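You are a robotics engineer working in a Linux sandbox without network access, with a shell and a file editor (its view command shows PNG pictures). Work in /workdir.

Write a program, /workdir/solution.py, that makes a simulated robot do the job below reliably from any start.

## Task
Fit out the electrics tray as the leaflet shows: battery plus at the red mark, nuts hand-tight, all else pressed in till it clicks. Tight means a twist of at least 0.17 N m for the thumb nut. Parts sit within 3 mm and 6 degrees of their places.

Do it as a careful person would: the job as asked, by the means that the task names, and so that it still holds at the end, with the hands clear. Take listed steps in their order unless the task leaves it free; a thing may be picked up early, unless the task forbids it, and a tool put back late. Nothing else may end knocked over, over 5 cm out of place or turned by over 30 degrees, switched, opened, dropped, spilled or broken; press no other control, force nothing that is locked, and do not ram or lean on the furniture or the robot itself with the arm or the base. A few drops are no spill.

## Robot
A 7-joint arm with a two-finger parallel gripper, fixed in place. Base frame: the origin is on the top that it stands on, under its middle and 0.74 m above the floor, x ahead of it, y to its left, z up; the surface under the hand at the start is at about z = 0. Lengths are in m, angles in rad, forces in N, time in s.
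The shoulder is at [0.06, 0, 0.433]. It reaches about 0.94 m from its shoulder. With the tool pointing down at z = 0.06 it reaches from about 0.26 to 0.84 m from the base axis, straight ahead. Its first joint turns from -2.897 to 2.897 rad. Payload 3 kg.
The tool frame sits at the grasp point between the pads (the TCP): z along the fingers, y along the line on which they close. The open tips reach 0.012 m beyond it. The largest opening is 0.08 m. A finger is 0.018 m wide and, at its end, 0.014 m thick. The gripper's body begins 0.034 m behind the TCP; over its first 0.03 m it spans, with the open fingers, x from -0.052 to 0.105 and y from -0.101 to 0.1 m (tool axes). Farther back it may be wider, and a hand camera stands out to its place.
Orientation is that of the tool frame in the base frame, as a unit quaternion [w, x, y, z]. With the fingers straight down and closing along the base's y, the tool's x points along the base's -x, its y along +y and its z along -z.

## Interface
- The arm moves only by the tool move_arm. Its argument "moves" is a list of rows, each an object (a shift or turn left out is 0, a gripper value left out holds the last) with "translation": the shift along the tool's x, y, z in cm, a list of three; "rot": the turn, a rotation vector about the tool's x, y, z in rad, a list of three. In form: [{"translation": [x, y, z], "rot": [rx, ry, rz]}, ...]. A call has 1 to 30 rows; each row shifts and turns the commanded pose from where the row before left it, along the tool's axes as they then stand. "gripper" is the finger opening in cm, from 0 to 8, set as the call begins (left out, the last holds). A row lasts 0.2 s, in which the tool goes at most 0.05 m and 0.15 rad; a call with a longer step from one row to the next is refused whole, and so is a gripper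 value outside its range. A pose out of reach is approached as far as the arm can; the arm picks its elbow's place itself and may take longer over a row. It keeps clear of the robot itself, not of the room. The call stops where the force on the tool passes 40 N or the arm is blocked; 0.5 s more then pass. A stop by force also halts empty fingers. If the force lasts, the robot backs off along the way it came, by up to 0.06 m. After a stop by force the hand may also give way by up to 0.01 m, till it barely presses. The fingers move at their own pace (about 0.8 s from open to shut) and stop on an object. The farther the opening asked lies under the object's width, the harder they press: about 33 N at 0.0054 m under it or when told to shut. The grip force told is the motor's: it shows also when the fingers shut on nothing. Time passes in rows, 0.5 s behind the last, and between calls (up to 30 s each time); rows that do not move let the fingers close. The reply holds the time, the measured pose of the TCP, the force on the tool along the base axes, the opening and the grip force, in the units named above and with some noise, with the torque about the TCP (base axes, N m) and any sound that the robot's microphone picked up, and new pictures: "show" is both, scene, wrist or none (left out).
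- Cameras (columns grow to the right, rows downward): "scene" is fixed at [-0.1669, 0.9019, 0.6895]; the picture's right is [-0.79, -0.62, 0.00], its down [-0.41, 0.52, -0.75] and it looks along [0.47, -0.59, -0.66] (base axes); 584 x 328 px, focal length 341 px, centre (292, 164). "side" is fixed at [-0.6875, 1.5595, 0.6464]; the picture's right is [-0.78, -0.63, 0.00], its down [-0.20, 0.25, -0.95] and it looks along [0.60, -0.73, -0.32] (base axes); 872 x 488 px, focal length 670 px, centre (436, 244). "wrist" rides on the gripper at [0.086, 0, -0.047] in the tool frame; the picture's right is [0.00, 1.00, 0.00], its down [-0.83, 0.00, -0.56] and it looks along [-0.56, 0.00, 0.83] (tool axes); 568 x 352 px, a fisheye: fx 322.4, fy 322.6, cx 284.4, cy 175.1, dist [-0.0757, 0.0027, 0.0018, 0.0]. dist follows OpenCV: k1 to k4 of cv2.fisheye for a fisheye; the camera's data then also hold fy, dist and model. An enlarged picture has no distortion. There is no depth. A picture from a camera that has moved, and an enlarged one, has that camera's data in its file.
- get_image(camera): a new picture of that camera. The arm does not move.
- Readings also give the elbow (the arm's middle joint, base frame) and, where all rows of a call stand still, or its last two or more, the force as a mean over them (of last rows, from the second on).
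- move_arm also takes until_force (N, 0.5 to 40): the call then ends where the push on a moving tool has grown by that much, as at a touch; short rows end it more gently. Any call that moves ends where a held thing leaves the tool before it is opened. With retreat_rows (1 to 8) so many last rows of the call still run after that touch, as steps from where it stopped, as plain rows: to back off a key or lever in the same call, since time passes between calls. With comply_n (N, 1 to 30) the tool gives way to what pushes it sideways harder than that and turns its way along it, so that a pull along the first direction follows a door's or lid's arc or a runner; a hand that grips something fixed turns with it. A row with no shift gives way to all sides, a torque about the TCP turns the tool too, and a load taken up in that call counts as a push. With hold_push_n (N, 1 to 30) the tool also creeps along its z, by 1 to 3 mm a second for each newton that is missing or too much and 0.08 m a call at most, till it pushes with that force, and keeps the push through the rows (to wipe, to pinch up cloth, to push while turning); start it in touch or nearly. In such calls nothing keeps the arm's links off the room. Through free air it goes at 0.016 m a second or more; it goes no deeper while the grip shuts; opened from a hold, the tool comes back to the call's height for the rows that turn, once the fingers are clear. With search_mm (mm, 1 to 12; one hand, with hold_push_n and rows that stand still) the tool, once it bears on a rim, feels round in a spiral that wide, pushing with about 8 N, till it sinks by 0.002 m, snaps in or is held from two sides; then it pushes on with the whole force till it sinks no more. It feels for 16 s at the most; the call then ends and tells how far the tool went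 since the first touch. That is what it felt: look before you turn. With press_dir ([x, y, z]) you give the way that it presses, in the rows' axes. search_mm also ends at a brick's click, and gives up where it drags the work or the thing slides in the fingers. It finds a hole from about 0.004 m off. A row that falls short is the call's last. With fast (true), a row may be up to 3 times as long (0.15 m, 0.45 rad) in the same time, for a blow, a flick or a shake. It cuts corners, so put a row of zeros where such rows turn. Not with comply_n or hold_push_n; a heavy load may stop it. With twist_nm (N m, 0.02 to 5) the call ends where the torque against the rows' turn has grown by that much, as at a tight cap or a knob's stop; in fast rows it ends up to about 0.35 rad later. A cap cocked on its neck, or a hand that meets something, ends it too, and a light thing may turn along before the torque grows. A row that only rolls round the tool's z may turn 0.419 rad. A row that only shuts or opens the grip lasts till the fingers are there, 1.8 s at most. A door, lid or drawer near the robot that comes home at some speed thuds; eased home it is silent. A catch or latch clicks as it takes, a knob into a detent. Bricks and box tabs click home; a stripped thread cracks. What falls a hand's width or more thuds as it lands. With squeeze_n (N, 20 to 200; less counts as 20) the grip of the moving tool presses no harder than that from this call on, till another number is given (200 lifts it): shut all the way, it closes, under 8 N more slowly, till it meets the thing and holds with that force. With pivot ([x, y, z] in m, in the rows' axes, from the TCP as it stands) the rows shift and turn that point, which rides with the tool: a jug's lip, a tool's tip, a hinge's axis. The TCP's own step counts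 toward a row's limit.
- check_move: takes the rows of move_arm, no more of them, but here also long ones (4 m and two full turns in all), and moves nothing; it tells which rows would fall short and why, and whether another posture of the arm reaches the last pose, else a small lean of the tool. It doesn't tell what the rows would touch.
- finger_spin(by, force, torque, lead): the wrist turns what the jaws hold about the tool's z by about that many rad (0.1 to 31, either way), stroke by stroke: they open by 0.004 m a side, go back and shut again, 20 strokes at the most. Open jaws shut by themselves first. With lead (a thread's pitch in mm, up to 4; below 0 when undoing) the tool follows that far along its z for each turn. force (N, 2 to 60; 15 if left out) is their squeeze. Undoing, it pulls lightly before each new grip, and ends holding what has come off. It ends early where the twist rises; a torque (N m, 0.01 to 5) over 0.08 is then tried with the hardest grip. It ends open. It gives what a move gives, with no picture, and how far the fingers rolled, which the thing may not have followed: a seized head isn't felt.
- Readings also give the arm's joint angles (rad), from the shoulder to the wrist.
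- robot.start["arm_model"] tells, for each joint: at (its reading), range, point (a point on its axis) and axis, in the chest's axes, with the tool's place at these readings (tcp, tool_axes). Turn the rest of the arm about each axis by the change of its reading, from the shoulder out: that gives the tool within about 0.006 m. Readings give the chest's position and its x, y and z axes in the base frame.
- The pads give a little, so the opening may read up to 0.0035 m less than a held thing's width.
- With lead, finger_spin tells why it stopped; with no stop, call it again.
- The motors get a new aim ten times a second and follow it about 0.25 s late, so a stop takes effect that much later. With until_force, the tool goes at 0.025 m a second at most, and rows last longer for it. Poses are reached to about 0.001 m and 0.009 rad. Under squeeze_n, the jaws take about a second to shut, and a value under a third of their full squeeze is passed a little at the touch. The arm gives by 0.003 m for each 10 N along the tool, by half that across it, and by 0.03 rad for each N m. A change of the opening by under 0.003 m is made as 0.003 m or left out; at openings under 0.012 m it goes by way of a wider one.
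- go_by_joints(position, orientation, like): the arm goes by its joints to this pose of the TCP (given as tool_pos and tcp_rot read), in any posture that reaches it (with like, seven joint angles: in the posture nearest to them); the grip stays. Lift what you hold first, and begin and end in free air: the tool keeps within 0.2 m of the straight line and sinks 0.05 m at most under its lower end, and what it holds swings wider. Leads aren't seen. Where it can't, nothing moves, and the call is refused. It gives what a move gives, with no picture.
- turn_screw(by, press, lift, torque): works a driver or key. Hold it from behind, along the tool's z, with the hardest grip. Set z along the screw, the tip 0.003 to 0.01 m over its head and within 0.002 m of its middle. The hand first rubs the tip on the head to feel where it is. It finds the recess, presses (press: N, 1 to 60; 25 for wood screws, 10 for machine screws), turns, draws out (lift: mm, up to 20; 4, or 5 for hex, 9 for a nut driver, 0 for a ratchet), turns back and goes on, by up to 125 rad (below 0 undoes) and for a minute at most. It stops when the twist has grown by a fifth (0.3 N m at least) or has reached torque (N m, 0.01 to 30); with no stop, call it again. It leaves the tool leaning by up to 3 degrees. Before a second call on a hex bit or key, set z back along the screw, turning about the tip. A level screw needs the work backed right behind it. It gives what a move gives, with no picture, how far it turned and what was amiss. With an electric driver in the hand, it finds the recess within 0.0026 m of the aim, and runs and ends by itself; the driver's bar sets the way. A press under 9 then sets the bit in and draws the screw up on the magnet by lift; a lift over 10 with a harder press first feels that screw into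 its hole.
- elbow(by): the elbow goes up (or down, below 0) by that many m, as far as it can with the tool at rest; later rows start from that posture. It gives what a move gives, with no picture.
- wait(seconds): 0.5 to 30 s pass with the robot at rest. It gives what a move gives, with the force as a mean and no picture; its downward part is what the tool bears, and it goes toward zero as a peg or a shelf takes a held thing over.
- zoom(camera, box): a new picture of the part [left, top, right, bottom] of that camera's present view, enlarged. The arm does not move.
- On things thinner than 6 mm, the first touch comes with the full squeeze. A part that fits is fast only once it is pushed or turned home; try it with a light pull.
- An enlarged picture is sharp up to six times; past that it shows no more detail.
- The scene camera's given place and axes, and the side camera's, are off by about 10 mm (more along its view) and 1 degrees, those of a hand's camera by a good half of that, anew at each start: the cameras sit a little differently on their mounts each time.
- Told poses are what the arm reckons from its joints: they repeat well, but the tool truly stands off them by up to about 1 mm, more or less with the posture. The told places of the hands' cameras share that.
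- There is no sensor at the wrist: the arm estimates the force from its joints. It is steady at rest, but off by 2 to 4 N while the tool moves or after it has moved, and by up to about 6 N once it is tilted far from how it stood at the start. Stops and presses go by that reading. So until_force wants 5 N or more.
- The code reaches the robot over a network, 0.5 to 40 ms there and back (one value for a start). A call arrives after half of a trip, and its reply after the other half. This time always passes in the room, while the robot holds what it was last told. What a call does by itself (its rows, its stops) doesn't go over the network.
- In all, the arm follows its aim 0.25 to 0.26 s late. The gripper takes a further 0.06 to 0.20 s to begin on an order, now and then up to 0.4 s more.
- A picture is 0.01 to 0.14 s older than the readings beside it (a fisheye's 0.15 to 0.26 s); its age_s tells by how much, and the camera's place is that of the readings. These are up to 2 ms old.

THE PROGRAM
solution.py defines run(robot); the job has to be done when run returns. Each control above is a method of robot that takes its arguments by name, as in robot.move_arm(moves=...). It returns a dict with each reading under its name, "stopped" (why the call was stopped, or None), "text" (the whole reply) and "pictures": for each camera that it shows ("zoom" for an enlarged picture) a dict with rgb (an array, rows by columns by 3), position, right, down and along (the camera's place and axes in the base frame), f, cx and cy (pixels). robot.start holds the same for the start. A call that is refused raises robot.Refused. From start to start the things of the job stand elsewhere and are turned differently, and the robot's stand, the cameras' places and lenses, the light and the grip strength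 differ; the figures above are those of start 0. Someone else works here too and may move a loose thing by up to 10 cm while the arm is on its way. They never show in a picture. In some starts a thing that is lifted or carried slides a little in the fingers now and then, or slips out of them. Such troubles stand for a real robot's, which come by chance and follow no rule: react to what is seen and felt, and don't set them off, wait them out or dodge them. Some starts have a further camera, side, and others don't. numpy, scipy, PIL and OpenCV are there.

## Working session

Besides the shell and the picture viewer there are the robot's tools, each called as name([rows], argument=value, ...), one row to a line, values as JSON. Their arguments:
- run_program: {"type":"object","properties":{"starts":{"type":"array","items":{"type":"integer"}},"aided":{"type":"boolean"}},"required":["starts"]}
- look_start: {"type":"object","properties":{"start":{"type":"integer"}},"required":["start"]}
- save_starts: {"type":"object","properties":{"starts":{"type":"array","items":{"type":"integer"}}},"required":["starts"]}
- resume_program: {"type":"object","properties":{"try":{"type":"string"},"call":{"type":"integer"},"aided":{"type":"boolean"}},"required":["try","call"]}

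Start 0 reads:
t: 0.0
tool_pos: [0.5471, -0.0666, 0.2548]
tcp_rot: [0.0, 0.0, 1.0, 0.0]
ft_force: [0.0, 0.0, 0.0]
wrist_torque: [0.0, 0.0, 0.0]
grip_width: 0.0799
finger_force: 0.0
joint angles: [-0.36, 0.133, 0.218, 2.426, -0.052, 0.586, -0.099]
elbow: [0.18, -0.026, 0.7361]
chest position: [0.0002, 0.0002, 0.433]
chest axes: [[1.0, 0.0004, 0.0], [-0.0004, 1.0, 0.0], [0.0, 0.0, 1.0]]
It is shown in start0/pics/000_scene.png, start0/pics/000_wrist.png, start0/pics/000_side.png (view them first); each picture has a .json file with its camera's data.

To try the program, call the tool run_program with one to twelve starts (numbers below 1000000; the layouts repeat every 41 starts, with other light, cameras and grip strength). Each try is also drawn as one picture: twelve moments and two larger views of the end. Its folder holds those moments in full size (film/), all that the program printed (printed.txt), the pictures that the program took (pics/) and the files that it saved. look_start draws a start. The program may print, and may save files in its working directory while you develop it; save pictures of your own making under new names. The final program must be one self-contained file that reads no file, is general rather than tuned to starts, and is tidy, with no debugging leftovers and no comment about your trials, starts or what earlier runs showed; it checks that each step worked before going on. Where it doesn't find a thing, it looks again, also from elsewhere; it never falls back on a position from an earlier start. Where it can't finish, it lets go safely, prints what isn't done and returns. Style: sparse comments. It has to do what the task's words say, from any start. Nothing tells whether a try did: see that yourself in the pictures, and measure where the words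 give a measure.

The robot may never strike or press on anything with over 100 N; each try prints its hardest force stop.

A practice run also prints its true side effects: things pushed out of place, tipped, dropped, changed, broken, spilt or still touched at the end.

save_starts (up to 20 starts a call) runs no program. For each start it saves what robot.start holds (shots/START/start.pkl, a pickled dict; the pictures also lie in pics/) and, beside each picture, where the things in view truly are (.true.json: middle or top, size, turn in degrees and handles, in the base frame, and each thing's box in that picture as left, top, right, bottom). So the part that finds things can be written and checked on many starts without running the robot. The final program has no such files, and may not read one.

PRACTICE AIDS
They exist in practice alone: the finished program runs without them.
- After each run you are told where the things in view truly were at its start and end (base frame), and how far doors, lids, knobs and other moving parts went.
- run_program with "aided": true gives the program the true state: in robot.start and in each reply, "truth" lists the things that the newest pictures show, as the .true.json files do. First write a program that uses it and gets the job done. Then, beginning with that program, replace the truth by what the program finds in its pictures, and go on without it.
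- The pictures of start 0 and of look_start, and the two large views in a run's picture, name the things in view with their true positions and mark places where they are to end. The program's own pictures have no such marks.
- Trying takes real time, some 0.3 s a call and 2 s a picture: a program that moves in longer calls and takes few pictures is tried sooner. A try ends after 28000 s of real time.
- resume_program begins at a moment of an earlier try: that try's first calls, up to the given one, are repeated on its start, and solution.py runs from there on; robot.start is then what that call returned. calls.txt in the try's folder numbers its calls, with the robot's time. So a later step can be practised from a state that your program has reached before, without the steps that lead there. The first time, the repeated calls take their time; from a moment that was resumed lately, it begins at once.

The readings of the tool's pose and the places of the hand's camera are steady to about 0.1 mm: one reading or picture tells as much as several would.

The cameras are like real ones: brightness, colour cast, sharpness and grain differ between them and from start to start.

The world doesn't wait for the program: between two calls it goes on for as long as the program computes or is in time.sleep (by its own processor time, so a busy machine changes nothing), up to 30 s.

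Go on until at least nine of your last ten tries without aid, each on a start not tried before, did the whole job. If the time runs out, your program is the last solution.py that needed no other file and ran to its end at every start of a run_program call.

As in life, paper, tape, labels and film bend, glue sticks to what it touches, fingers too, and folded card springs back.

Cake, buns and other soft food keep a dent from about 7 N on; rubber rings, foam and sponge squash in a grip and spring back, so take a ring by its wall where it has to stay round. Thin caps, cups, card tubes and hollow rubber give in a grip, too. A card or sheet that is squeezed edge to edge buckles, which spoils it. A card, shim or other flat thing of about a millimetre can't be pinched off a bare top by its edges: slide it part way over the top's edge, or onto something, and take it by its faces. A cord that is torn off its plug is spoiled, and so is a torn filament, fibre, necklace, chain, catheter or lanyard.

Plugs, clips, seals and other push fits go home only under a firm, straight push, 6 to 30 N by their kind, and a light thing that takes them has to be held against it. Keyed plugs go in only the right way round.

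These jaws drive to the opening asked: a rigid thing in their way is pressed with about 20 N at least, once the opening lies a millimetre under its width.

```bash
cd /workdir; ls -laR . | head -50; for f in start0/pics/*.json; do echo $f; cat $f; echo; done; nproc; free -g; python3 -V
```

```text
.:
total 16
drwxr-xr-x  4 agent agent 4096 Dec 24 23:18 .
drwxr-xr-x 22 root  root  4096 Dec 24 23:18 ..
drwxr-xr-x  2 agent agent 4096 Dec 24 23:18 pics
drwxr-xr-x  3 agent agent 4096 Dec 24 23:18 start0

./pics:
total 8
drwxr-xr-x 2 agent agent 4096 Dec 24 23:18 .
drwxr-xr-x 4 agent agent 4096 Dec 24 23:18 ..

./start0:
total 12
drwxr-xr-x 3 agent agent 4096 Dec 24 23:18 .
drwxr-xr-x 4 agent agent 4096 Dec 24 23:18 ..
drwxr-xr-x 2 agent agent 4096 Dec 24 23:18 pics

./start0/pics:
total 1116
drwxr-xr-x 2 agent agent   4096 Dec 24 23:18 .
drwxr-xr-x 3 agent agent   4096 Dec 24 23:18 ..
-rw-r--r-- 1 agent agent    199 Jan  1  1970 000_scene.json
-rw-r--r-- 1 agent agent 267376 Jan  1  1970 000_scene.png
-rw-r--r-- 1 agent agent    198 Jan  1  1970 000_side.json
-rw-r--r-- 1 agent agent 551739 Jan  1  1970 000_side.png
-rw-r--r-- 1 agent agent    269 Jan  1  1970 000_wrist.json
-rw-r--r-- 1 agent agent 295541 Jan  1  1970 000_wrist.png
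start0/pics/000_scene.json
{"position": [-0.1669, 0.9019, 0.6895], "right": [-0.7865, -0.6176, 0.0], "down": [-0.4065, 0.5176, -0.7528], "along": [0.465, -0.5921, -0.6582], "f": 341.2, "cx": 292.0, "cy": 164.0, "age_s": 0.083}
start0/pics/000_side.json
{"position": [-0.6875, 1.5595, 0.6464], "right": [-0.7765, -0.6301, 0.0], "down": [-0.2044, 0.2519, -0.9459], "along": [0.596, -0.7345, -0.3243], "f": 670.4, "cx": 436.0, "cy": 244.0, "age_s": 0.07}
start0/pics/000_wrist.json
{"position": [0.4625, -0.0669, 0.3019], "right": [-0.0009, 1.0, 0.0008], "down": [0.8266, 0.0004, 0.5627], "along": [0.5627, 0.0011, -0.8266], "f": 322.4, "cx": 284.4, "cy": 175.1, "fy": 322.6, "dist": [-0.0757, 0.0027, 0.0018, 0.0], "model": "fisheye", "age_s": 0.188}
2
               total        used        free      shared  buff/cache   available
Mem:               3           0           3           0           0           3
Swap:              0           0           0
Python 3.13.15
```

View /workdir/start0/pics/000_scene.png

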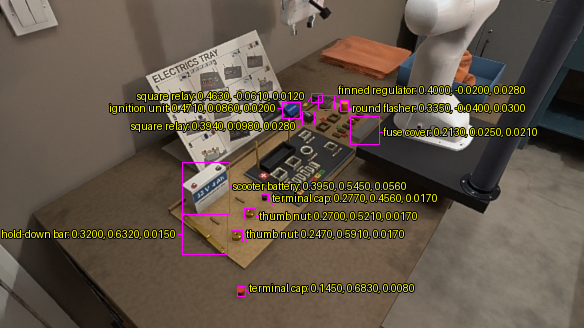

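View /workdir/start0/pics/000_wrist.png

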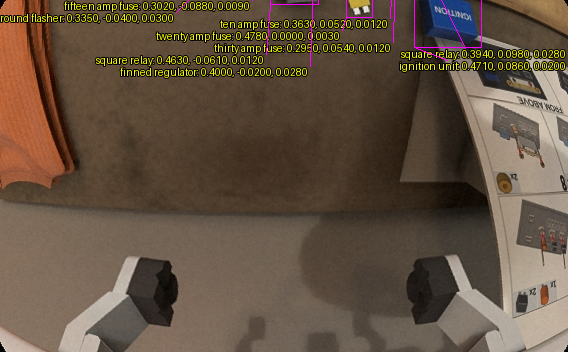

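View /workdir/start0/pics/000_side.png

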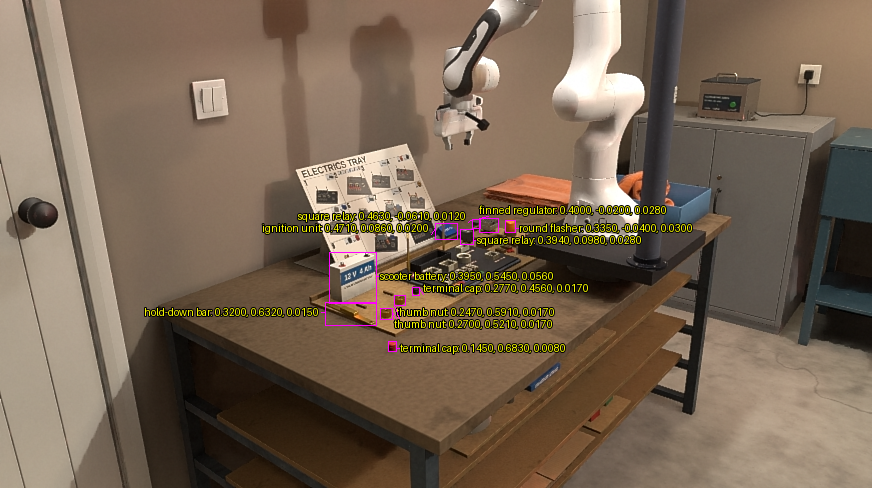

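save_starts(starts=[0,1,2,3,4,5,6,7,8,9,10,11,12,13,14,15,16,17,18,19])

```text
shots/0: start.pkl, pics/000_scene.true.json, pics/000_wrist.true.json, pics/000_side.true.json
shots/1: start.pkl, pics/000_scene.true.json, pics/000_wrist.true.json, pics/000_side.true.json
shots/2: start.pkl, pics/000_scene.true.json, pics/000_wrist.true.json, pics/000_side.true.json
shots/3: start.pkl, pics/000_scene.true.json, pics/000_wrist.true.json, pics/000_side.true.json
shots/4: start.pkl, pics/000_scene.true.json, pics/000_wrist.true.json, pics/000_side.true.json
shots/5: start.pkl, pics/000_scene.true.json, pics/000_wrist.true.json, pics/000_side.true.json
shots/6: start.pkl, pics/000_scene.true.json, pics/000_wrist.true.json, pics/000_side.true.json
shots/7: start.pkl, pics/000_scene.true.json, pics/000_wrist.true.json, pics/000_side.true.json
shots/8: start.pkl, pics/000_scene.true.json, pics/000_wrist.true.json, pics/000_side.true.json
shots/9: start.pkl, pics/000_scene.true.json, pics/000_wrist.true.json, pics/000_side.true.json
shots/10: start.pkl, pics/000_scene.true.json, pics/000_wrist.true.json, pics/000_side.true.json
shots/11: start.pkl, pics/000_scene.true.json, pics/000_wrist.true.json, pics/000_side.true.json
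shots/12: start.pkl, pics/000_scene.true.json, pics/000_wrist.true.json, pics/000_side.true.json
shots/13: start.pkl, pics/000_scene.true.json, pics/000_wrist.true.json, pics/000_side.true.json
shots/14: start.pkl, pics/000_scene.true.json, pics/000_wrist.true.json, pics/000_side.true.json
shots/15: start.pkl, pics/000_scene.true.json, pics/000_wrist.true.json, pics/000_side.true.json
shots/16: start.pkl, pics/000_scene.true.json, pics/000_wrist.true.json, pics/000_side.true.json
shots/17: start.pkl, pics/000_scene.true.json, pics/000_wrist.true.json, pics/000_side.true.json
shots/18: start.pkl, pics/000_scene.true.json, pics/000_wrist.true.json, pics/000_side.true.json
shots/19: start.pkl, pics/000_scene.true.json, pics/000_wrist.true.json, pics/000_side.true.json
```

look_start(start=1)

```text
t: 0.0
tool_pos: [0.4259, 0.3313, 0.282]
tcp_rot: [0.0, 0.0, 1.0, 0.0]
ft_force: [0.0, 0.0, 0.0]
wrist_torque: [0.0, 0.0, 0.0]
grip_width: 0.0801
finger_force: 0.1
joint angles: [0.724, 0.072, 0.012, 2.41, -0.002, 0.658, 0.737]
elbow: [0.1379, 0.07, 0.742]
chest position: [0.0001, 0.0001, 0.4332]
chest axes: [[1.0, 0.0, 0.0], [0.0, 1.0, 0.0], [0.0, 0.0, 1.0]]
pictures: runs/002_start1/pics/000_scene.png, runs/002_start1/pics/000_wrist.png, runs/002_start1/pics/000_side.png
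```

```bash
cd /workdir; ls shots/0 shots/0/pics; cat shots/0/pics/000_scene.true.json; echo; python3 -c "
import pickle
d=pickle.load(open('shots/0/start.pkl','rb'))
for k,v in d.items():
    if k=='pictures':
        for c,p in v.items(): print(c,{a:(b.shape if hasattr(b,'shape') else b) for a,b in p.items()})
    else: print(k,v)
"; pip list 2>/dev/null
```

```text
shots/0:
pics
start.pkl

shots/0/pics:
000_scene.json
000_scene.png
000_scene.true.json
000_side.json
000_side.png
000_side.true.json
000_wrist.json
000_wrist.png
000_wrist.true.json
{"time_s": 0.0, "things": [{"name": "scooter battery", "centre": [0.395, 0.545, 0.056], "size": [0.113, 0.038, 0.094], "yaw": -90.0, "tilt": 0, "foot_top_z": [0.009, 0.103], "box": [182, 162, 229, 214]}, {"name": "hold-down bar", "centre": [0.32, 0.632, 0.015], "size": [0.158, 0.014, 0.012], "yaw": 176.0, "tilt": 0, "foot_top_z": [0.009, 0.021], "box": [182, 214, 227, 254]}, {"name": "fifteen amp fuse", "centre": [0.302, -0.088, 0.009], "size": [0.005, 0.019, 0.019], "yaw": -77.0, "tilt": 180, "foot_top_z": [0.0, 0.019]}, {"name": "ten amp fuse", "centre": [0.363, 0.052, 0.012], "size": [0.005, 0.019, 0.019], "yaw": 62.0, "tilt": 90, "foot_top_z": [0.009, 0.014]}, {"name": "twenty amp fuse", "centre": [0.478, 0.0, 0.003], "size": [0.005, 0.019, 0.019], "yaw": 18.0, "tilt": 90, "foot_top_z": [0.0, 0.005]}, {"name": "thirty amp fuse", "centre": [0.295, 0.054, 0.012], "size": [0.005, 0.019, 0.019], "yaw": -68.0, "tilt": 90, "foot_top_z": [0.009, 0.014]}, {"name": "thumb nut", "centre": [0.247, 0.591, 0.017], "size": [0.025, 0.025, 0.015], "yaw": 101.0, "tilt": 0, "foot_top_z": [0.009, 0.024], "box": [231, 230, 242, 241]}, {"name": "thumb nut", "centre": [0.27, 0.521, 0.017], "size": [0.025, 0.025, 0.015], "yaw": 170.0, "tilt": 0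, "foot_top_z": [0.009, 0.024], "box": [244, 208, 255, 219]}, {"name": "terminal cap", "centre": [0.145, 0.683, 0.008], "size": [0.016, 0.016, 0.015], "yaw": -162.0, "tilt": 0, "foot_top_z": [0.0, 0.015], "box": [237, 286, 245, 296]}, {"name": "terminal cap", "centre": [0.277, 0.456, 0.017], "size": [0.016, 0.016, 0.015], "yaw": 107.0, "tilt": 0, "foot_top_z": [0.009, 0.024], "box": [261, 194, 268, 201]}, {"name": "square relay", "centre": [0.394, 0.098, 0.028], "size": [0.03, 0.024, 0.038], "yaw": 168.0, "tilt": 0, "foot_top_z": [0.009, 0.047], "box": [302, 111, 314, 125]}, {"name": "square relay", "centre": [0.463, -0.061, 0.012], "size": [0.03, 0.024, 0.038], "yaw": -175.0, "tilt": 90, "foot_top_z": [0.0, 0.024], "box": [311, 93, 322, 102]}, {"name": "ignition unit", "centre": [0.471, 0.086, 0.02], "size": [0.052, 0.023, 0.054], "yaw": 90.0, "tilt": 57, "foot_top_z": [-0.004, 0.045], "box": [282, 102, 300, 118]}, {"name": "finned regulator", "centre": [0.4, -0.02, 0.028], "size": [0.042, 0.042, 0.038], "yaw": -90.0, "tilt": 0, "foot_top_z": [0.009, 0.047], "box": [318, 95, 334, 109]}, {"name": "round flasher", "centre": [0.335, -0.04, 0.03], "size": [0.028, 0.028, 0.042], "yaw": -90.0, "tilt": 0, "foot_top_z": [0.009, 0.051], "box": [340, 100, 348, 111]}, {"name": "fuse cover", "centre": [0.213, 0.025, 0.021], "size": [0.132, 0.034, 0.023], "yaw": -90.0, "tilt": 0, "foot_top_z": [0.009, 0.032], "box": [350, 116, 379, 144]}]}
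stopped None
text t: 0.0
tool_pos: [0.5471, -0.0666, 0.2548]
tcp_rot: [0.0, 0.0, 1.0, 0.0]
ft_force: [0.0, 0.0, 0.0]
wrist_torque: [0.0, 0.0, 0.0]
grip_width: 0.0799
finger_force: 0.0
joint angles: [-0.36, 0.133, 0.218, 2.426, -0.052, 0.586, -0.099]
elbow: [0.18, -0.026, 0.7361]
chest position: [0.0002, 0.0002, 0.433]
chest axes: [[1.0, 0.0004, 0.0], [-0.0004, 1.0, 0.0], [0.0, 0.0, 1.0]]
t 0.0
tool_pos [0.5471, -0.0666, 0.2548]
tcp_rot [0.0, 0.0, 1.0, 0.0]
ft_force [0.0, 0.0, 0.0]
wrist_torque [0.0, 0.0, 0.0]
grip_width 0.0799
finger_force 0.0
joint angles [-0.36, 0.133, 0.218, 2.426, -0.052, 0.586, -0.099]
elbow [0.18, -0.026, 0.7361]
chest position [0.0002, 0.0002, 0.433]
chest axes [[1.0, 0.0004, 0.0], [-0.0004, 1.0, 0.0], [0.0, 0.0, 1.0]]
scene {'position': (3,), 'right': (3,), 'down': (3,), 'along': (3,), 'f': 341.2, 'cx': 292.0, 'cy': 164.0, 'age_s': 0.083, 'rgb': (328, 584, 3)}
wrist {'position': (3,), 'right': (3,), 'down': (3,), 'along': (3,), 'f': 322.4, 'cx': 284.4, 'cy': 175.1, 'fy': 322.6, 'dist': (4,), 'model': 'fisheye', 'age_s': 0.188, 'rgb': (352, 568, 3)}
side {'position': (3,), 'right': (3,), 'down': (3,), 'along': (3,), 'f': 670.4, 'cx': 436.0, 'cy': 244.0, 'age_s': 0.07, 'rgb': (488, 872, 3)}
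arm_model {'at': [-0.35867, 0.13195, 0.21852, 2.42618, -0.05149, 0.58695, -0.09879], 'range': [[-2.86234, 2.86234], [-1.72788, 1.72788], [-2.86234, 2.86234], [0.10472, 3.03687], [-2.86234, 2.86234], [-0.57596, 3.12414], [-3.64774, 2.07694]], 'point': [[0.06, 0.0, 0.0], [0.06, 0.0, 0.0], [0.0989, -0.0146, 0.3133], [0.18, -0.0259, 0.3027], [0.4595, -0.058, 0.0286], [0.4595, -0.058, 0.0286], [0.5471, -0.0667, -0.0783]], 'axis': [[0.0, 0.0, 1.0], [0.3511, 0.9363, 0.0], [0.1232, -0.0462, 0.9913], [0.1416, 0.9895, 0.0285], [0.5513, -0.0549, -0.8325], [0.0991, 0.9951, 0.0], [0.0002, 0.0, -1.0]], 'slides': [False, False, False, False, False, False, False], 'tcp': [0.5471, -0.0667, -0.1783], 'tool_axes': [[-1.0, 0.0004, -0.0002], [0.0004, 1.0, 0.0], [0.0002, 0.0, -1.0]]}
```

View /workdir/runs/002_start1/pics/000_scene.png

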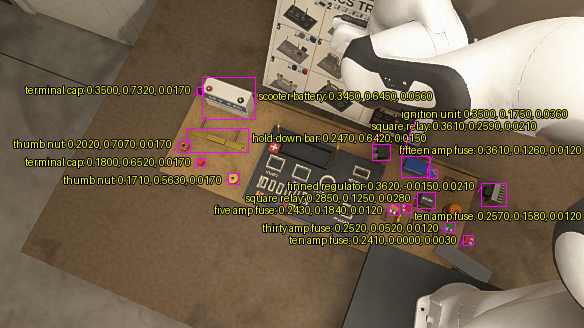

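View /workdir/runs/002_start1/pics/000_wrist.png

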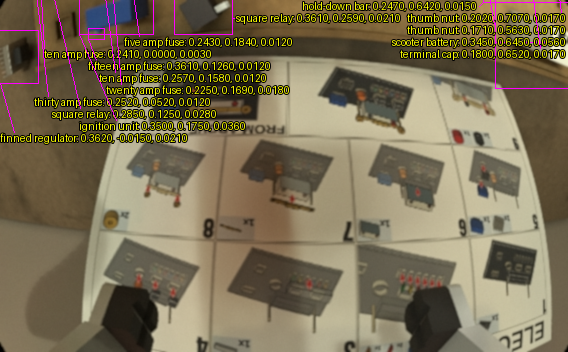

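save_starts(starts=[20,21,22,23,24,25,26,27,28,29,30,31,32,33,34,35,36,37,38,39])

```text
shots/20: start.pkl, pics/000_scene.true.json, pics/000_wrist.true.json, pics/000_side.true.json
shots/21: start.pkl, pics/000_scene.true.json, pics/000_wrist.true.json, pics/000_side.true.json
shots/22: start.pkl, pics/000_scene.true.json, pics/000_wrist.true.json, pics/000_side.true.json
shots/23: start.pkl, pics/000_scene.true.json, pics/000_wrist.true.json, pics/000_side.true.json
shots/24: start.pkl, pics/000_scene.true.json, pics/000_wrist.true.json, pics/000_side.true.json
shots/25: start.pkl, pics/000_scene.true.json, pics/000_wrist.true.json, pics/000_side.true.json
shots/26: start.pkl, pics/000_scene.true.json, pics/000_wrist.true.json, pics/000_side.true.json
shots/27: start.pkl, pics/000_scene.true.json, pics/000_wrist.true.json, pics/000_side.true.json
shots/28: start.pkl, pics/000_scene.true.json, pics/000_wrist.true.json, pics/000_side.true.json
shots/29: start.pkl, pics/000_scene.true.json, pics/000_wrist.true.json, pics/000_side.true.json
shots/30: start.pkl, pics/000_scene.true.json, pics/000_wrist.true.json, pics/000_side.true.json
shots/31: start.pkl, pics/000_scene.true.json, pics/000_wrist.true.json, pics/000_side.true.json
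shots/32: start.pkl, pics/000_scene.true.json, pics/000_wrist.true.json, pics/000_side.true.json
shots/33: start.pkl, pics/000_scene.true.json, pics/000_wrist.true.json, pics/000_side.true.json
shots/34: start.pkl, pics/000_scene.true.json, pics/000_wrist.true.json, pics/000_side.true.json
shots/35: start.pkl, pics/000_scene.true.json, pics/000_wrist.true.json, pics/000_side.true.json
shots/36: start.pkl, pics/000_scene.true.json, pics/000_wrist.true.json, pics/000_side.true.json
shots/37: start.pkl, pics/000_scene.true.json, pics/000_wrist.true.json, pics/000_side.true.json
shots/38: start.pkl, pics/000_scene.true.json, pics/000_wrist.true.json, pics/000_side.true.json
shots/39: start.pkl, pics/000_scene.true.json, pics/000_wrist.true.json, pics/000_side.true.json
```

save_starts(starts=[40,41,42,43,82,83])

```text
shots/40: start.pkl, pics/000_scene.true.json, pics/000_wrist.true.json, pics/000_side.true.json
shots/41: start.pkl, pics/000_scene.true.json, pics/000_wrist.true.json, pics/000_side.true.json
shots/42: start.pkl, pics/000_scene.true.json, pics/000_wrist.true.json, pics/000_side.true.json
shots/43: start.pkl, pics/000_scene.true.json, pics/000_wrist.true.json, pics/000_side.true.json
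shots/82: start.pkl, pics/000_scene.true.json, pics/000_wrist.true.json, pics/000_side.true.json
shots/83: start.pkl, pics/000_scene.true.json, pics/000_wrist.true.json, pics/000_side.true.json
```

```bash
cd /workdir; mkdir -p dev viz; python3 -c "
import numpy, scipy, cv2, PIL; print(numpy.__version__, scipy.__version__, cv2.__version__, PIL.__version__)
import pkgutil; print([m.name for m in pkgutil.iter_modules() if 'site' in str(m.module_finder)])
"; which gcc g++ cc clang; lscpu | head -30
cat > dev/sheet.py <<'E'
import sys,cv2,numpy as np
def sheet(ims,cols,out,labels=None):
    h=max(i.shape[0] for i in ims);w=max(i.shape[1] for i in ims)
    rows=(len(ims)+cols-1)//cols
    S=np.zeros((rows*h,cols*w,3),np.uint8)
    for k,i in enumerate(ims):
        r,c=divmod(k,cols);S[r*h:r*h+i.shape[0],c*w:c*w+i.shape[1]]=i
        if labels: cv2.putText(S,str(labels[k]),(c*w+4,r*h+16),0,0.55,(0,255,255),2)
    cv2.imwrite(out,S)
if __name__=='__main__':
    out=sys.argv[1];cols=int(sys.argv[2]);fs=sys.argv[3:]
    sheet([cv2.imread(f) for f in fs],cols,out,[f.split('/')[-1][:-4] if 'shots' not in f else f.split('/')[1] for f in fs])
E
python3 dev/sheet.py viz/a.png 3 shots/{0..11}/pics/000_scene.png
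```

```text
2.3.5 1.16.1 4.12.0 12.3.0
['OpenGL', 'PIL', 'absl', 'etils', 'fsspec', 'glfw', 'importlib_resources', 'mujoco', 'numpy', 'scipy', 'typing_extensions', 'zipp']which: no gcc in (/usr/local/sbin:/usr/local/bin:/usr/sbin:/usr/bin:/sbin:/bin)
which: no g++ in (/usr/local/sbin:/usr/local/bin:/usr/sbin:/usr/bin:/sbin:/bin)
which: no cc in (/usr/local/sbin:/usr/local/bin:/usr/sbin:/usr/bin:/sbin:/bin)
which: no clang in (/usr/local/sbin:/usr/local/bin:/usr/sbin:/usr/bin:/sbin:/bin)
bash: lscpu: command not found
```

View /workdir/viz/a.png

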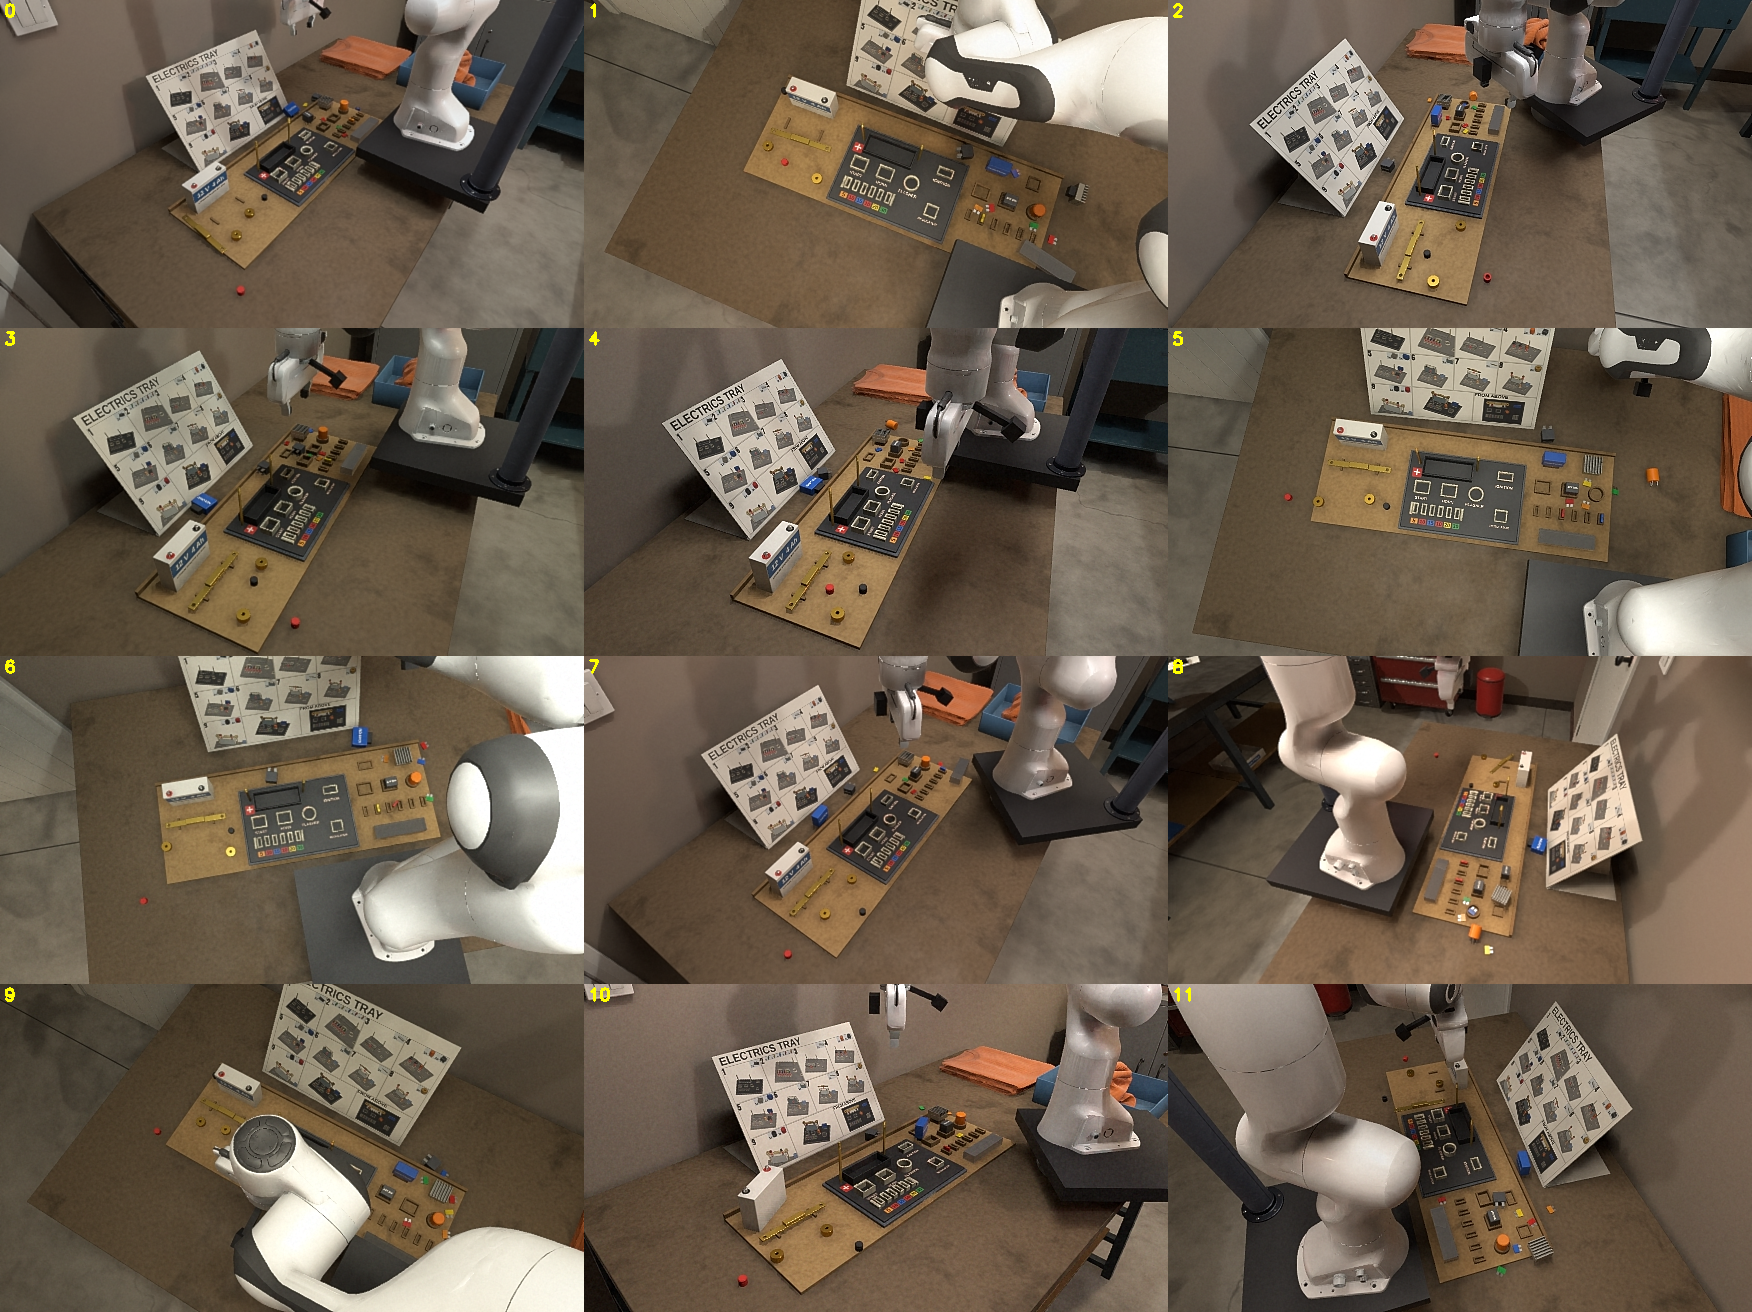

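```bash
cd /workdir; cat > dev/truths.py <<'E'
import json,glob,sys,pickle
def load(s):
    T={}
    for c in ['scene','side','wrist']:
        try: d=json.load(open(f'shots/{s}/pics/000_{c}.true.json'))
        except Exception: continue
        for t in d['things']:
            T[(t['name'],tuple(t['centre']))]=t
    return list(T.values())
if __name__=='__main__':
    for s in sys.argv[1:]:
        d=pickle.load(open(f'shots/{s}/start.pkl','rb'))
        print('== start',s,d['tool_pos'],d['tcp_rot'],list(d['pictures']),d['chest position'])
        for t in sorted(load(s),key=lambda t:t['name']):
            print('  %-20s'%t['name'],t['centre'],'yaw',t['yaw'],'tilt',t['tilt'],t['foot_top_z'],{k:v for k,v in t.items() if k not in('name','centre','yaw','tilt','foot_top_z','box','size')} or '')
E
python3 dev/truths.py 0 41 82 1 42 2 3
```

```text
== start 0 [0.5471, -0.0666, 0.2548] [0.0, 0.0, 1.0, 0.0] ['scene', 'wrist', 'side'] [0.0002, 0.0002, 0.433]
  fifteen amp fuse     [0.302, -0.088, 0.009] yaw -77.0 tilt 180 [0.0, 0.019] 
  finned regulator     [0.4, -0.02, 0.028] yaw -90.0 tilt 0 [0.009, 0.047] 
  fuse cover           [0.213, 0.025, 0.021] yaw -90.0 tilt 0 [0.009, 0.032] 
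  hold-down bar        [0.32, 0.632, 0.015] yaw 176.0 tilt 0 [0.009, 0.021] 
  ignition unit        [0.471, 0.086, 0.02] yaw 90.0 tilt 57 [-0.004, 0.045] 
  round flasher        [0.335, -0.04, 0.03] yaw -90.0 tilt 0 [0.009, 0.051] 
  scooter battery      [0.395, 0.545, 0.056] yaw -90.0 tilt 0 [0.009, 0.103] 
  square relay         [0.394, 0.098, 0.028] yaw 168.0 tilt 0 [0.009, 0.047] 
  square relay         [0.463, -0.061, 0.012] yaw -175.0 tilt 90 [0.0, 0.024] 
  ten amp fuse         [0.363, 0.052, 0.012] yaw 62.0 tilt 90 [0.009, 0.014] 
  terminal cap         [0.145, 0.683, 0.008] yaw -162.0 tilt 0 [0.0, 0.015] 
  terminal cap         [0.277, 0.456, 0.017] yaw 107.0 tilt 0 [0.009, 0.024] 
  thirty amp fuse      [0.295, 0.054, 0.012] yaw -68.0 tilt 90 [0.009, 0.014] 
  thumb nut            [0.247, 0.591, 0.017] yaw 101.0 tilt 0 [0.009, 0.024] 
  thumb nut            [0.27, 0.521, 0.017] yaw 170.0 tilt 0 [0.009, 0.024] 
  twenty amp fuse      [0.478, 0.0, 0.003] yaw 18.0 tilt 90 [0.0, 0.005] 
== start 41 [0.5042, 0.2432, 0.2936] [0.0, 0.001, 1.0, 0.0] ['scene', 'wrist', 'side'] [-0.0, 0.0, 0.4329]
  fifteen amp fuse     [0.302, -0.088, 0.009] yaw -77.0 tilt 180 [0.0, 0.019] 
  finned regulator     [0.4, -0.02, 0.028] yaw -90.0 tilt 0 [0.009, 0.047] 
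  five amp fuse        [0.275, 0.007, 0.018] yaw -90.0 tilt 0 [0.009, 0.028] 
  hold-down bar        [0.32, 0.632, 0.015] yaw 176.0 tilt 0 [0.009, 0.021] 
  ignition unit        [0.471, 0.086, 0.02] yaw 90.0 tilt 57 [-0.004, 0.045] 
  scooter battery      [0.395, 0.545, 0.056] yaw -90.0 tilt 0 [0.009, 0.103] 
  square relay         [0.394, 0.098, 0.028] yaw 168.0 tilt 0 [0.009, 0.047] 
  square relay         [0.463, -0.061, 0.012] yaw -175.0 tilt 90 [0.0, 0.024] 
  ten amp fuse         [0.252, 0.084, 0.012] yaw 150.0 tilt 90 [0.009, 0.014] 
  ten amp fuse         [0.363, 0.052, 0.012] yaw 62.0 tilt 90 [0.009, 0.014] 
  terminal cap         [0.145, 0.683, 0.008] yaw -162.0 tilt 0 [0.0, 0.015] 
  terminal cap         [0.277, 0.456, 0.017] yaw 107.0 tilt 0 [0.009, 0.024] 
  thirty amp fuse      [0.295, 0.054, 0.012] yaw -68.0 tilt 90 [0.009, 0.014] 
  thumb nut            [0.247, 0.591, 0.017] yaw 101.0 tilt 0 [0.009, 0.024] 
  thumb nut            [0.27, 0.521, 0.017] yaw 170.0 tilt 0 [0.009, 0.024] 
  twenty amp fuse      [0.478, 0.0, 0.003] yaw 18.0 tilt 90 [0.0, 0.005] 
== start 82 [0.4153, 0.2502, 0.3534] [0.0, -0.001, 1.0, 0.0] ['scene', 'wrist', 'side'] [0.0001, 0.0001, 0.4329]
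  fifteen amp fuse     [0.302, -0.088, 0.009] yaw -77.0 tilt 180 [0.0, 0.019] 
  finned regulator     [0.4, -0.02, 0.028] yaw -90.0 tilt 0 [0.009, 0.047] 
  five amp fuse        [0.275, 0.007, 0.018] yaw -90.0 tilt 0 [0.009, 0.028] 
  hold-down bar        [0.32, 0.632, 0.015] yaw 176.0 tilt 0 [0.009, 0.021] 
  ignition unit        [0.471, 0.086, 0.02] yaw 90.0 tilt 57 [-0.004, 0.045] 
  scooter battery      [0.395, 0.545, 0.056] yaw -90.0 tilt 0 [0.009, 0.103] 
  square relay         [0.394, 0.098, 0.028] yaw 168.0 tilt 0 [0.009, 0.047] 
  square relay         [0.463, -0.061, 0.012] yaw -175.0 tilt 90 [0.0, 0.024] 
  ten amp fuse         [0.252, 0.084, 0.012] yaw 150.0 tilt 90 [0.009, 0.014] 
  ten amp fuse         [0.363, 0.052, 0.012] yaw 62.0 tilt 90 [0.009, 0.014] 
  terminal cap         [0.145, 0.683, 0.008] yaw -162.0 tilt 0 [0.0, 0.015] 
  terminal cap         [0.277, 0.456, 0.017] yaw 107.0 tilt 0 [0.009, 0.024] 
  thirty amp fuse      [0.295, 0.054, 0.012] yaw -68.0 tilt 90 [0.009, 0.014] 
  thumb nut            [0.247, 0.591, 0.017] yaw 101.0 tilt 0 [0.009, 0.024] 
  thumb nut            [0.27, 0.521, 0.017] yaw 170.0 tilt 0 [0.009, 0.024] 
  twenty amp fuse      [0.478, 0.0, 0.003] yaw 18.0 tilt 90 [0.0, 0.005] 
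== start 1 [0.4259, 0.3313, 0.282] [0.0, 0.0, 1.0, 0.0] ['scene', 'wrist', 'side'] [0.0001, 0.0001, 0.4332]
  fifteen amp fuse     [0.361, 0.126, 0.012] yaw -49.0 tilt 90 [0.009, 0.014] 
  finned regulator     [0.362, -0.015, 0.021] yaw 0.0 tilt 90 [0.0, 0.042] 
  five amp fuse        [0.243, 0.184, 0.012] yaw 170.0 tilt 90 [0.009, 0.014] 
  hold-down bar        [0.247, 0.642, 0.015] yaw 93.0 tilt 0 [0.009, 0.021] 
  ignition unit        [0.35, 0.175, 0.036] yaw -90.0 tilt 0 [0.009, 0.063] 
  scooter battery      [0.345, 0.645, 0.056] yaw -90.0 tilt 0 [0.009, 0.103] 
  square relay         [0.361, 0.259, 0.021] yaw 26.0 tilt 90 [0.009, 0.033] 
  square relay         [0.285, 0.125, 0.028] yaw -90.0 tilt 0 [0.009, 0.047] 
  ten amp fuse         [0.241, 0.0, 0.003] yaw -112.0 tilt 90 [0.0, 0.005] 
  ten amp fuse         [0.257, 0.158, 0.012] yaw 118.0 tilt 90 [0.009, 0.014] 
  terminal cap         [0.18, 0.652, 0.017] yaw -79.0 tilt 0 [0.009, 0.024] 
  terminal cap         [0.35, 0.732, 0.017] yaw -86.0 tilt 0 [0.009, 0.024] 
  thirty amp fuse      [0.252, 0.052, 0.012] yaw -179.0 tilt 90 [0.009, 0.014] 
  thumb nut            [0.202, 0.707, 0.017] yaw -172.0 tilt 0 [0.009, 0.024] 
  thumb nut            [0.171, 0.563, 0.017] yaw -34.0 tilt 0 [0.009, 0.024] 
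  twenty amp fuse      [0.225, 0.169, 0.018] yaw -90.0 tilt 0 [0.009, 0.028] 
== start 42 [0.5144, 0.2204, 0.3451] [0.0, 0.0, 1.0, 0.0] ['scene', 'wrist', 'side'] [-0.0001, 0.0001, 0.4329]
  fifteen amp fuse     [0.361, 0.126, 0.012] yaw -49.0 tilt 90 [0.009, 0.014] 
  finned regulator     [0.362, -0.015, 0.021] yaw 0.0 tilt 90 [0.0, 0.042] 
  five amp fuse        [0.243, 0.184, 0.012] yaw 170.0 tilt 90 [0.009, 0.014] 
  hold-down bar        [0.247, 0.642, 0.015] yaw 93.0 tilt 0 [0.009, 0.021] 
  ignition unit        [0.35, 0.175, 0.036] yaw -90.0 tilt 0 [0.009, 0.063] 
  scooter battery      [0.345, 0.645, 0.056] yaw -90.0 tilt 0 [0.009, 0.103] 
  square relay         [0.361, 0.259, 0.021] yaw 26.0 tilt 90 [0.009, 0.033] 
  square relay         [0.285, 0.125, 0.028] yaw -90.0 tilt 0 [0.009, 0.047] 
  ten amp fuse         [0.241, 0.0, 0.003] yaw -112.0 tilt 90 [0.0, 0.005] 
  ten amp fuse         [0.257, 0.158, 0.012] yaw 118.0 tilt 90 [0.009, 0.014] 
  terminal cap         [0.18, 0.652, 0.017] yaw -79.0 tilt 0 [0.009, 0.024] 
  terminal cap         [0.35, 0.732, 0.017] yaw -86.0 tilt 0 [0.009, 0.024] 
  thirty amp fuse      [0.252, 0.052, 0.012] yaw -179.0 tilt 90 [0.009, 0.014] 
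  thumb nut            [0.202, 0.707, 0.017] yaw -172.0 tilt 0 [0.009, 0.024] 
  thumb nut            [0.171, 0.563, 0.017] yaw -34.0 tilt 0 [0.009, 0.024] 
  twenty amp fuse      [0.225, 0.169, 0.018] yaw -90.0 tilt 0 [0.009, 0.028] 
== start 2 [0.4163, 0.1487, 0.3001] [0.0, 0.001, 1.0, 0.0] ['scene', 'wrist', 'side'] [0.0001, -0.0, 0.4329]
  fifteen amp fuse     [0.281, -0.196, 0.012] yaw 135.0 tilt 90 [0.009, 0.014] 
  finned regulator     [0.339, -0.226, 0.028] yaw -135.0 tilt 0 [0.009, 0.047] 
  five amp fuse        [0.357, -0.296, 0.003] yaw 141.0 tilt 90 [0.0, 0.005] 
  hold-down bar        [0.686, 0.226, 0.022] yaw -135.0 tilt 0 [0.016, 0.028] 
  ignition unit        [0.407, -0.159, 0.036] yaw -135.0 tilt 0 [0.009, 0.063] 
  scooter battery      [0.735, 0.177, 0.056] yaw -135.0 tilt 0 [0.009, 0.103] 
  square relay         [0.619, -0.061, 0.012] yaw 126.0 tilt 90 [0.0, 0.024] 
  square relay         [0.325, -0.149, 0.028] yaw -135.0 tilt 0 [0.009, 0.047] 
  ten amp fuse         [0.337, -0.101, 0.012] yaw -81.0 tilt 90 [0.009, 0.014] 
  ten amp fuse         [0.361, -0.162, 0.012] yaw 146.0 tilt 90 [0.009, 0.014] 
  terminal cap         [0.578, 0.373, 0.008] yaw 0.0 tilt 180 [0.0, 0.015] 
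  terminal cap         [0.663, 0.258, 0.017] yaw -117.0 tilt 0 [0.009, 0.024] 
  thirty amp fuse      [0.259, -0.165, 0.012] yaw 19.0 tilt 90 [0.009, 0.014] 
  thumb nut            [0.683, 0.325, 0.017] yaw 124.0 tilt 0 [0.009, 0.024] 
  thumb nut            [0.559, 0.233, 0.017] yaw 95.0 tilt 0 [0.009, 0.024] 
  twenty amp fuse      [0.353, -0.075, 0.012] yaw -64.0 tilt 90 [0.009, 0.014] 
== start 3 [0.3118, 0.3021, 0.2531] [0.0, 0.0, 1.0, 0.0] ['scene', 'wrist', 'side'] [-0.0001, -0.0001, 0.433]
  fifteen amp fuse     [0.388, 0.024, 0.012] yaw -83.0 tilt 90 [0.009, 0.014] 
  finned regulator     [0.4, 0.08, 0.028] yaw -90.0 tilt 0 [0.009, 0.047] 
  five amp fuse        [0.308, 0.155, 0.012] yaw -11.0 tilt 90 [0.009, 0.014] 
  hold-down bar        [0.325, 0.645, 0.022] yaw -90.0 tilt 0 [0.016, 0.028] 
  ignition unit        [0.482, 0.467, 0.012] yaw -11.0 tilt 90 [0.0, 0.023] 
  scooter battery      [0.395, 0.645, 0.056] yaw -90.0 tilt 0 [0.009, 0.103] 
  square relay         [0.417, 0.278, 0.021] yaw -8.0 tilt 90 [0.009, 0.033] 
  square relay         [0.372, 0.157, 0.021] yaw -6.0 tilt 90 [0.009, 0.033] 
  ten amp fuse         [0.307, 0.126, 0.012] yaw -97.0 tilt 90 [0.009, 0.014] 
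  ten amp fuse         [0.426, 0.125, 0.012] yaw 14.0 tilt 90 [0.009, 0.014] 
  terminal cap         [0.142, 0.66, 0.008] yaw 25.0 tilt 0 [0.0, 0.015] 
  terminal cap         [0.253, 0.616, 0.017] yaw 60.0 tilt 0 [0.009, 0.024] 
  thirty amp fuse      [0.332, 0.159, 0.012] yaw 176.0 tilt 90 [0.009, 0.014] 
  thumb nut            [0.23, 0.694, 0.017] yaw 175.0 tilt 0 [0.009, 0.024] 
  thumb nut            [0.261, 0.571, 0.017] yaw -142.0 tilt 0 [0.009, 0.024] 
  twenty amp fuse      [0.275, 0.169, 0.018] yaw -90.0 tilt 0 [0.009, 0.028] 
```

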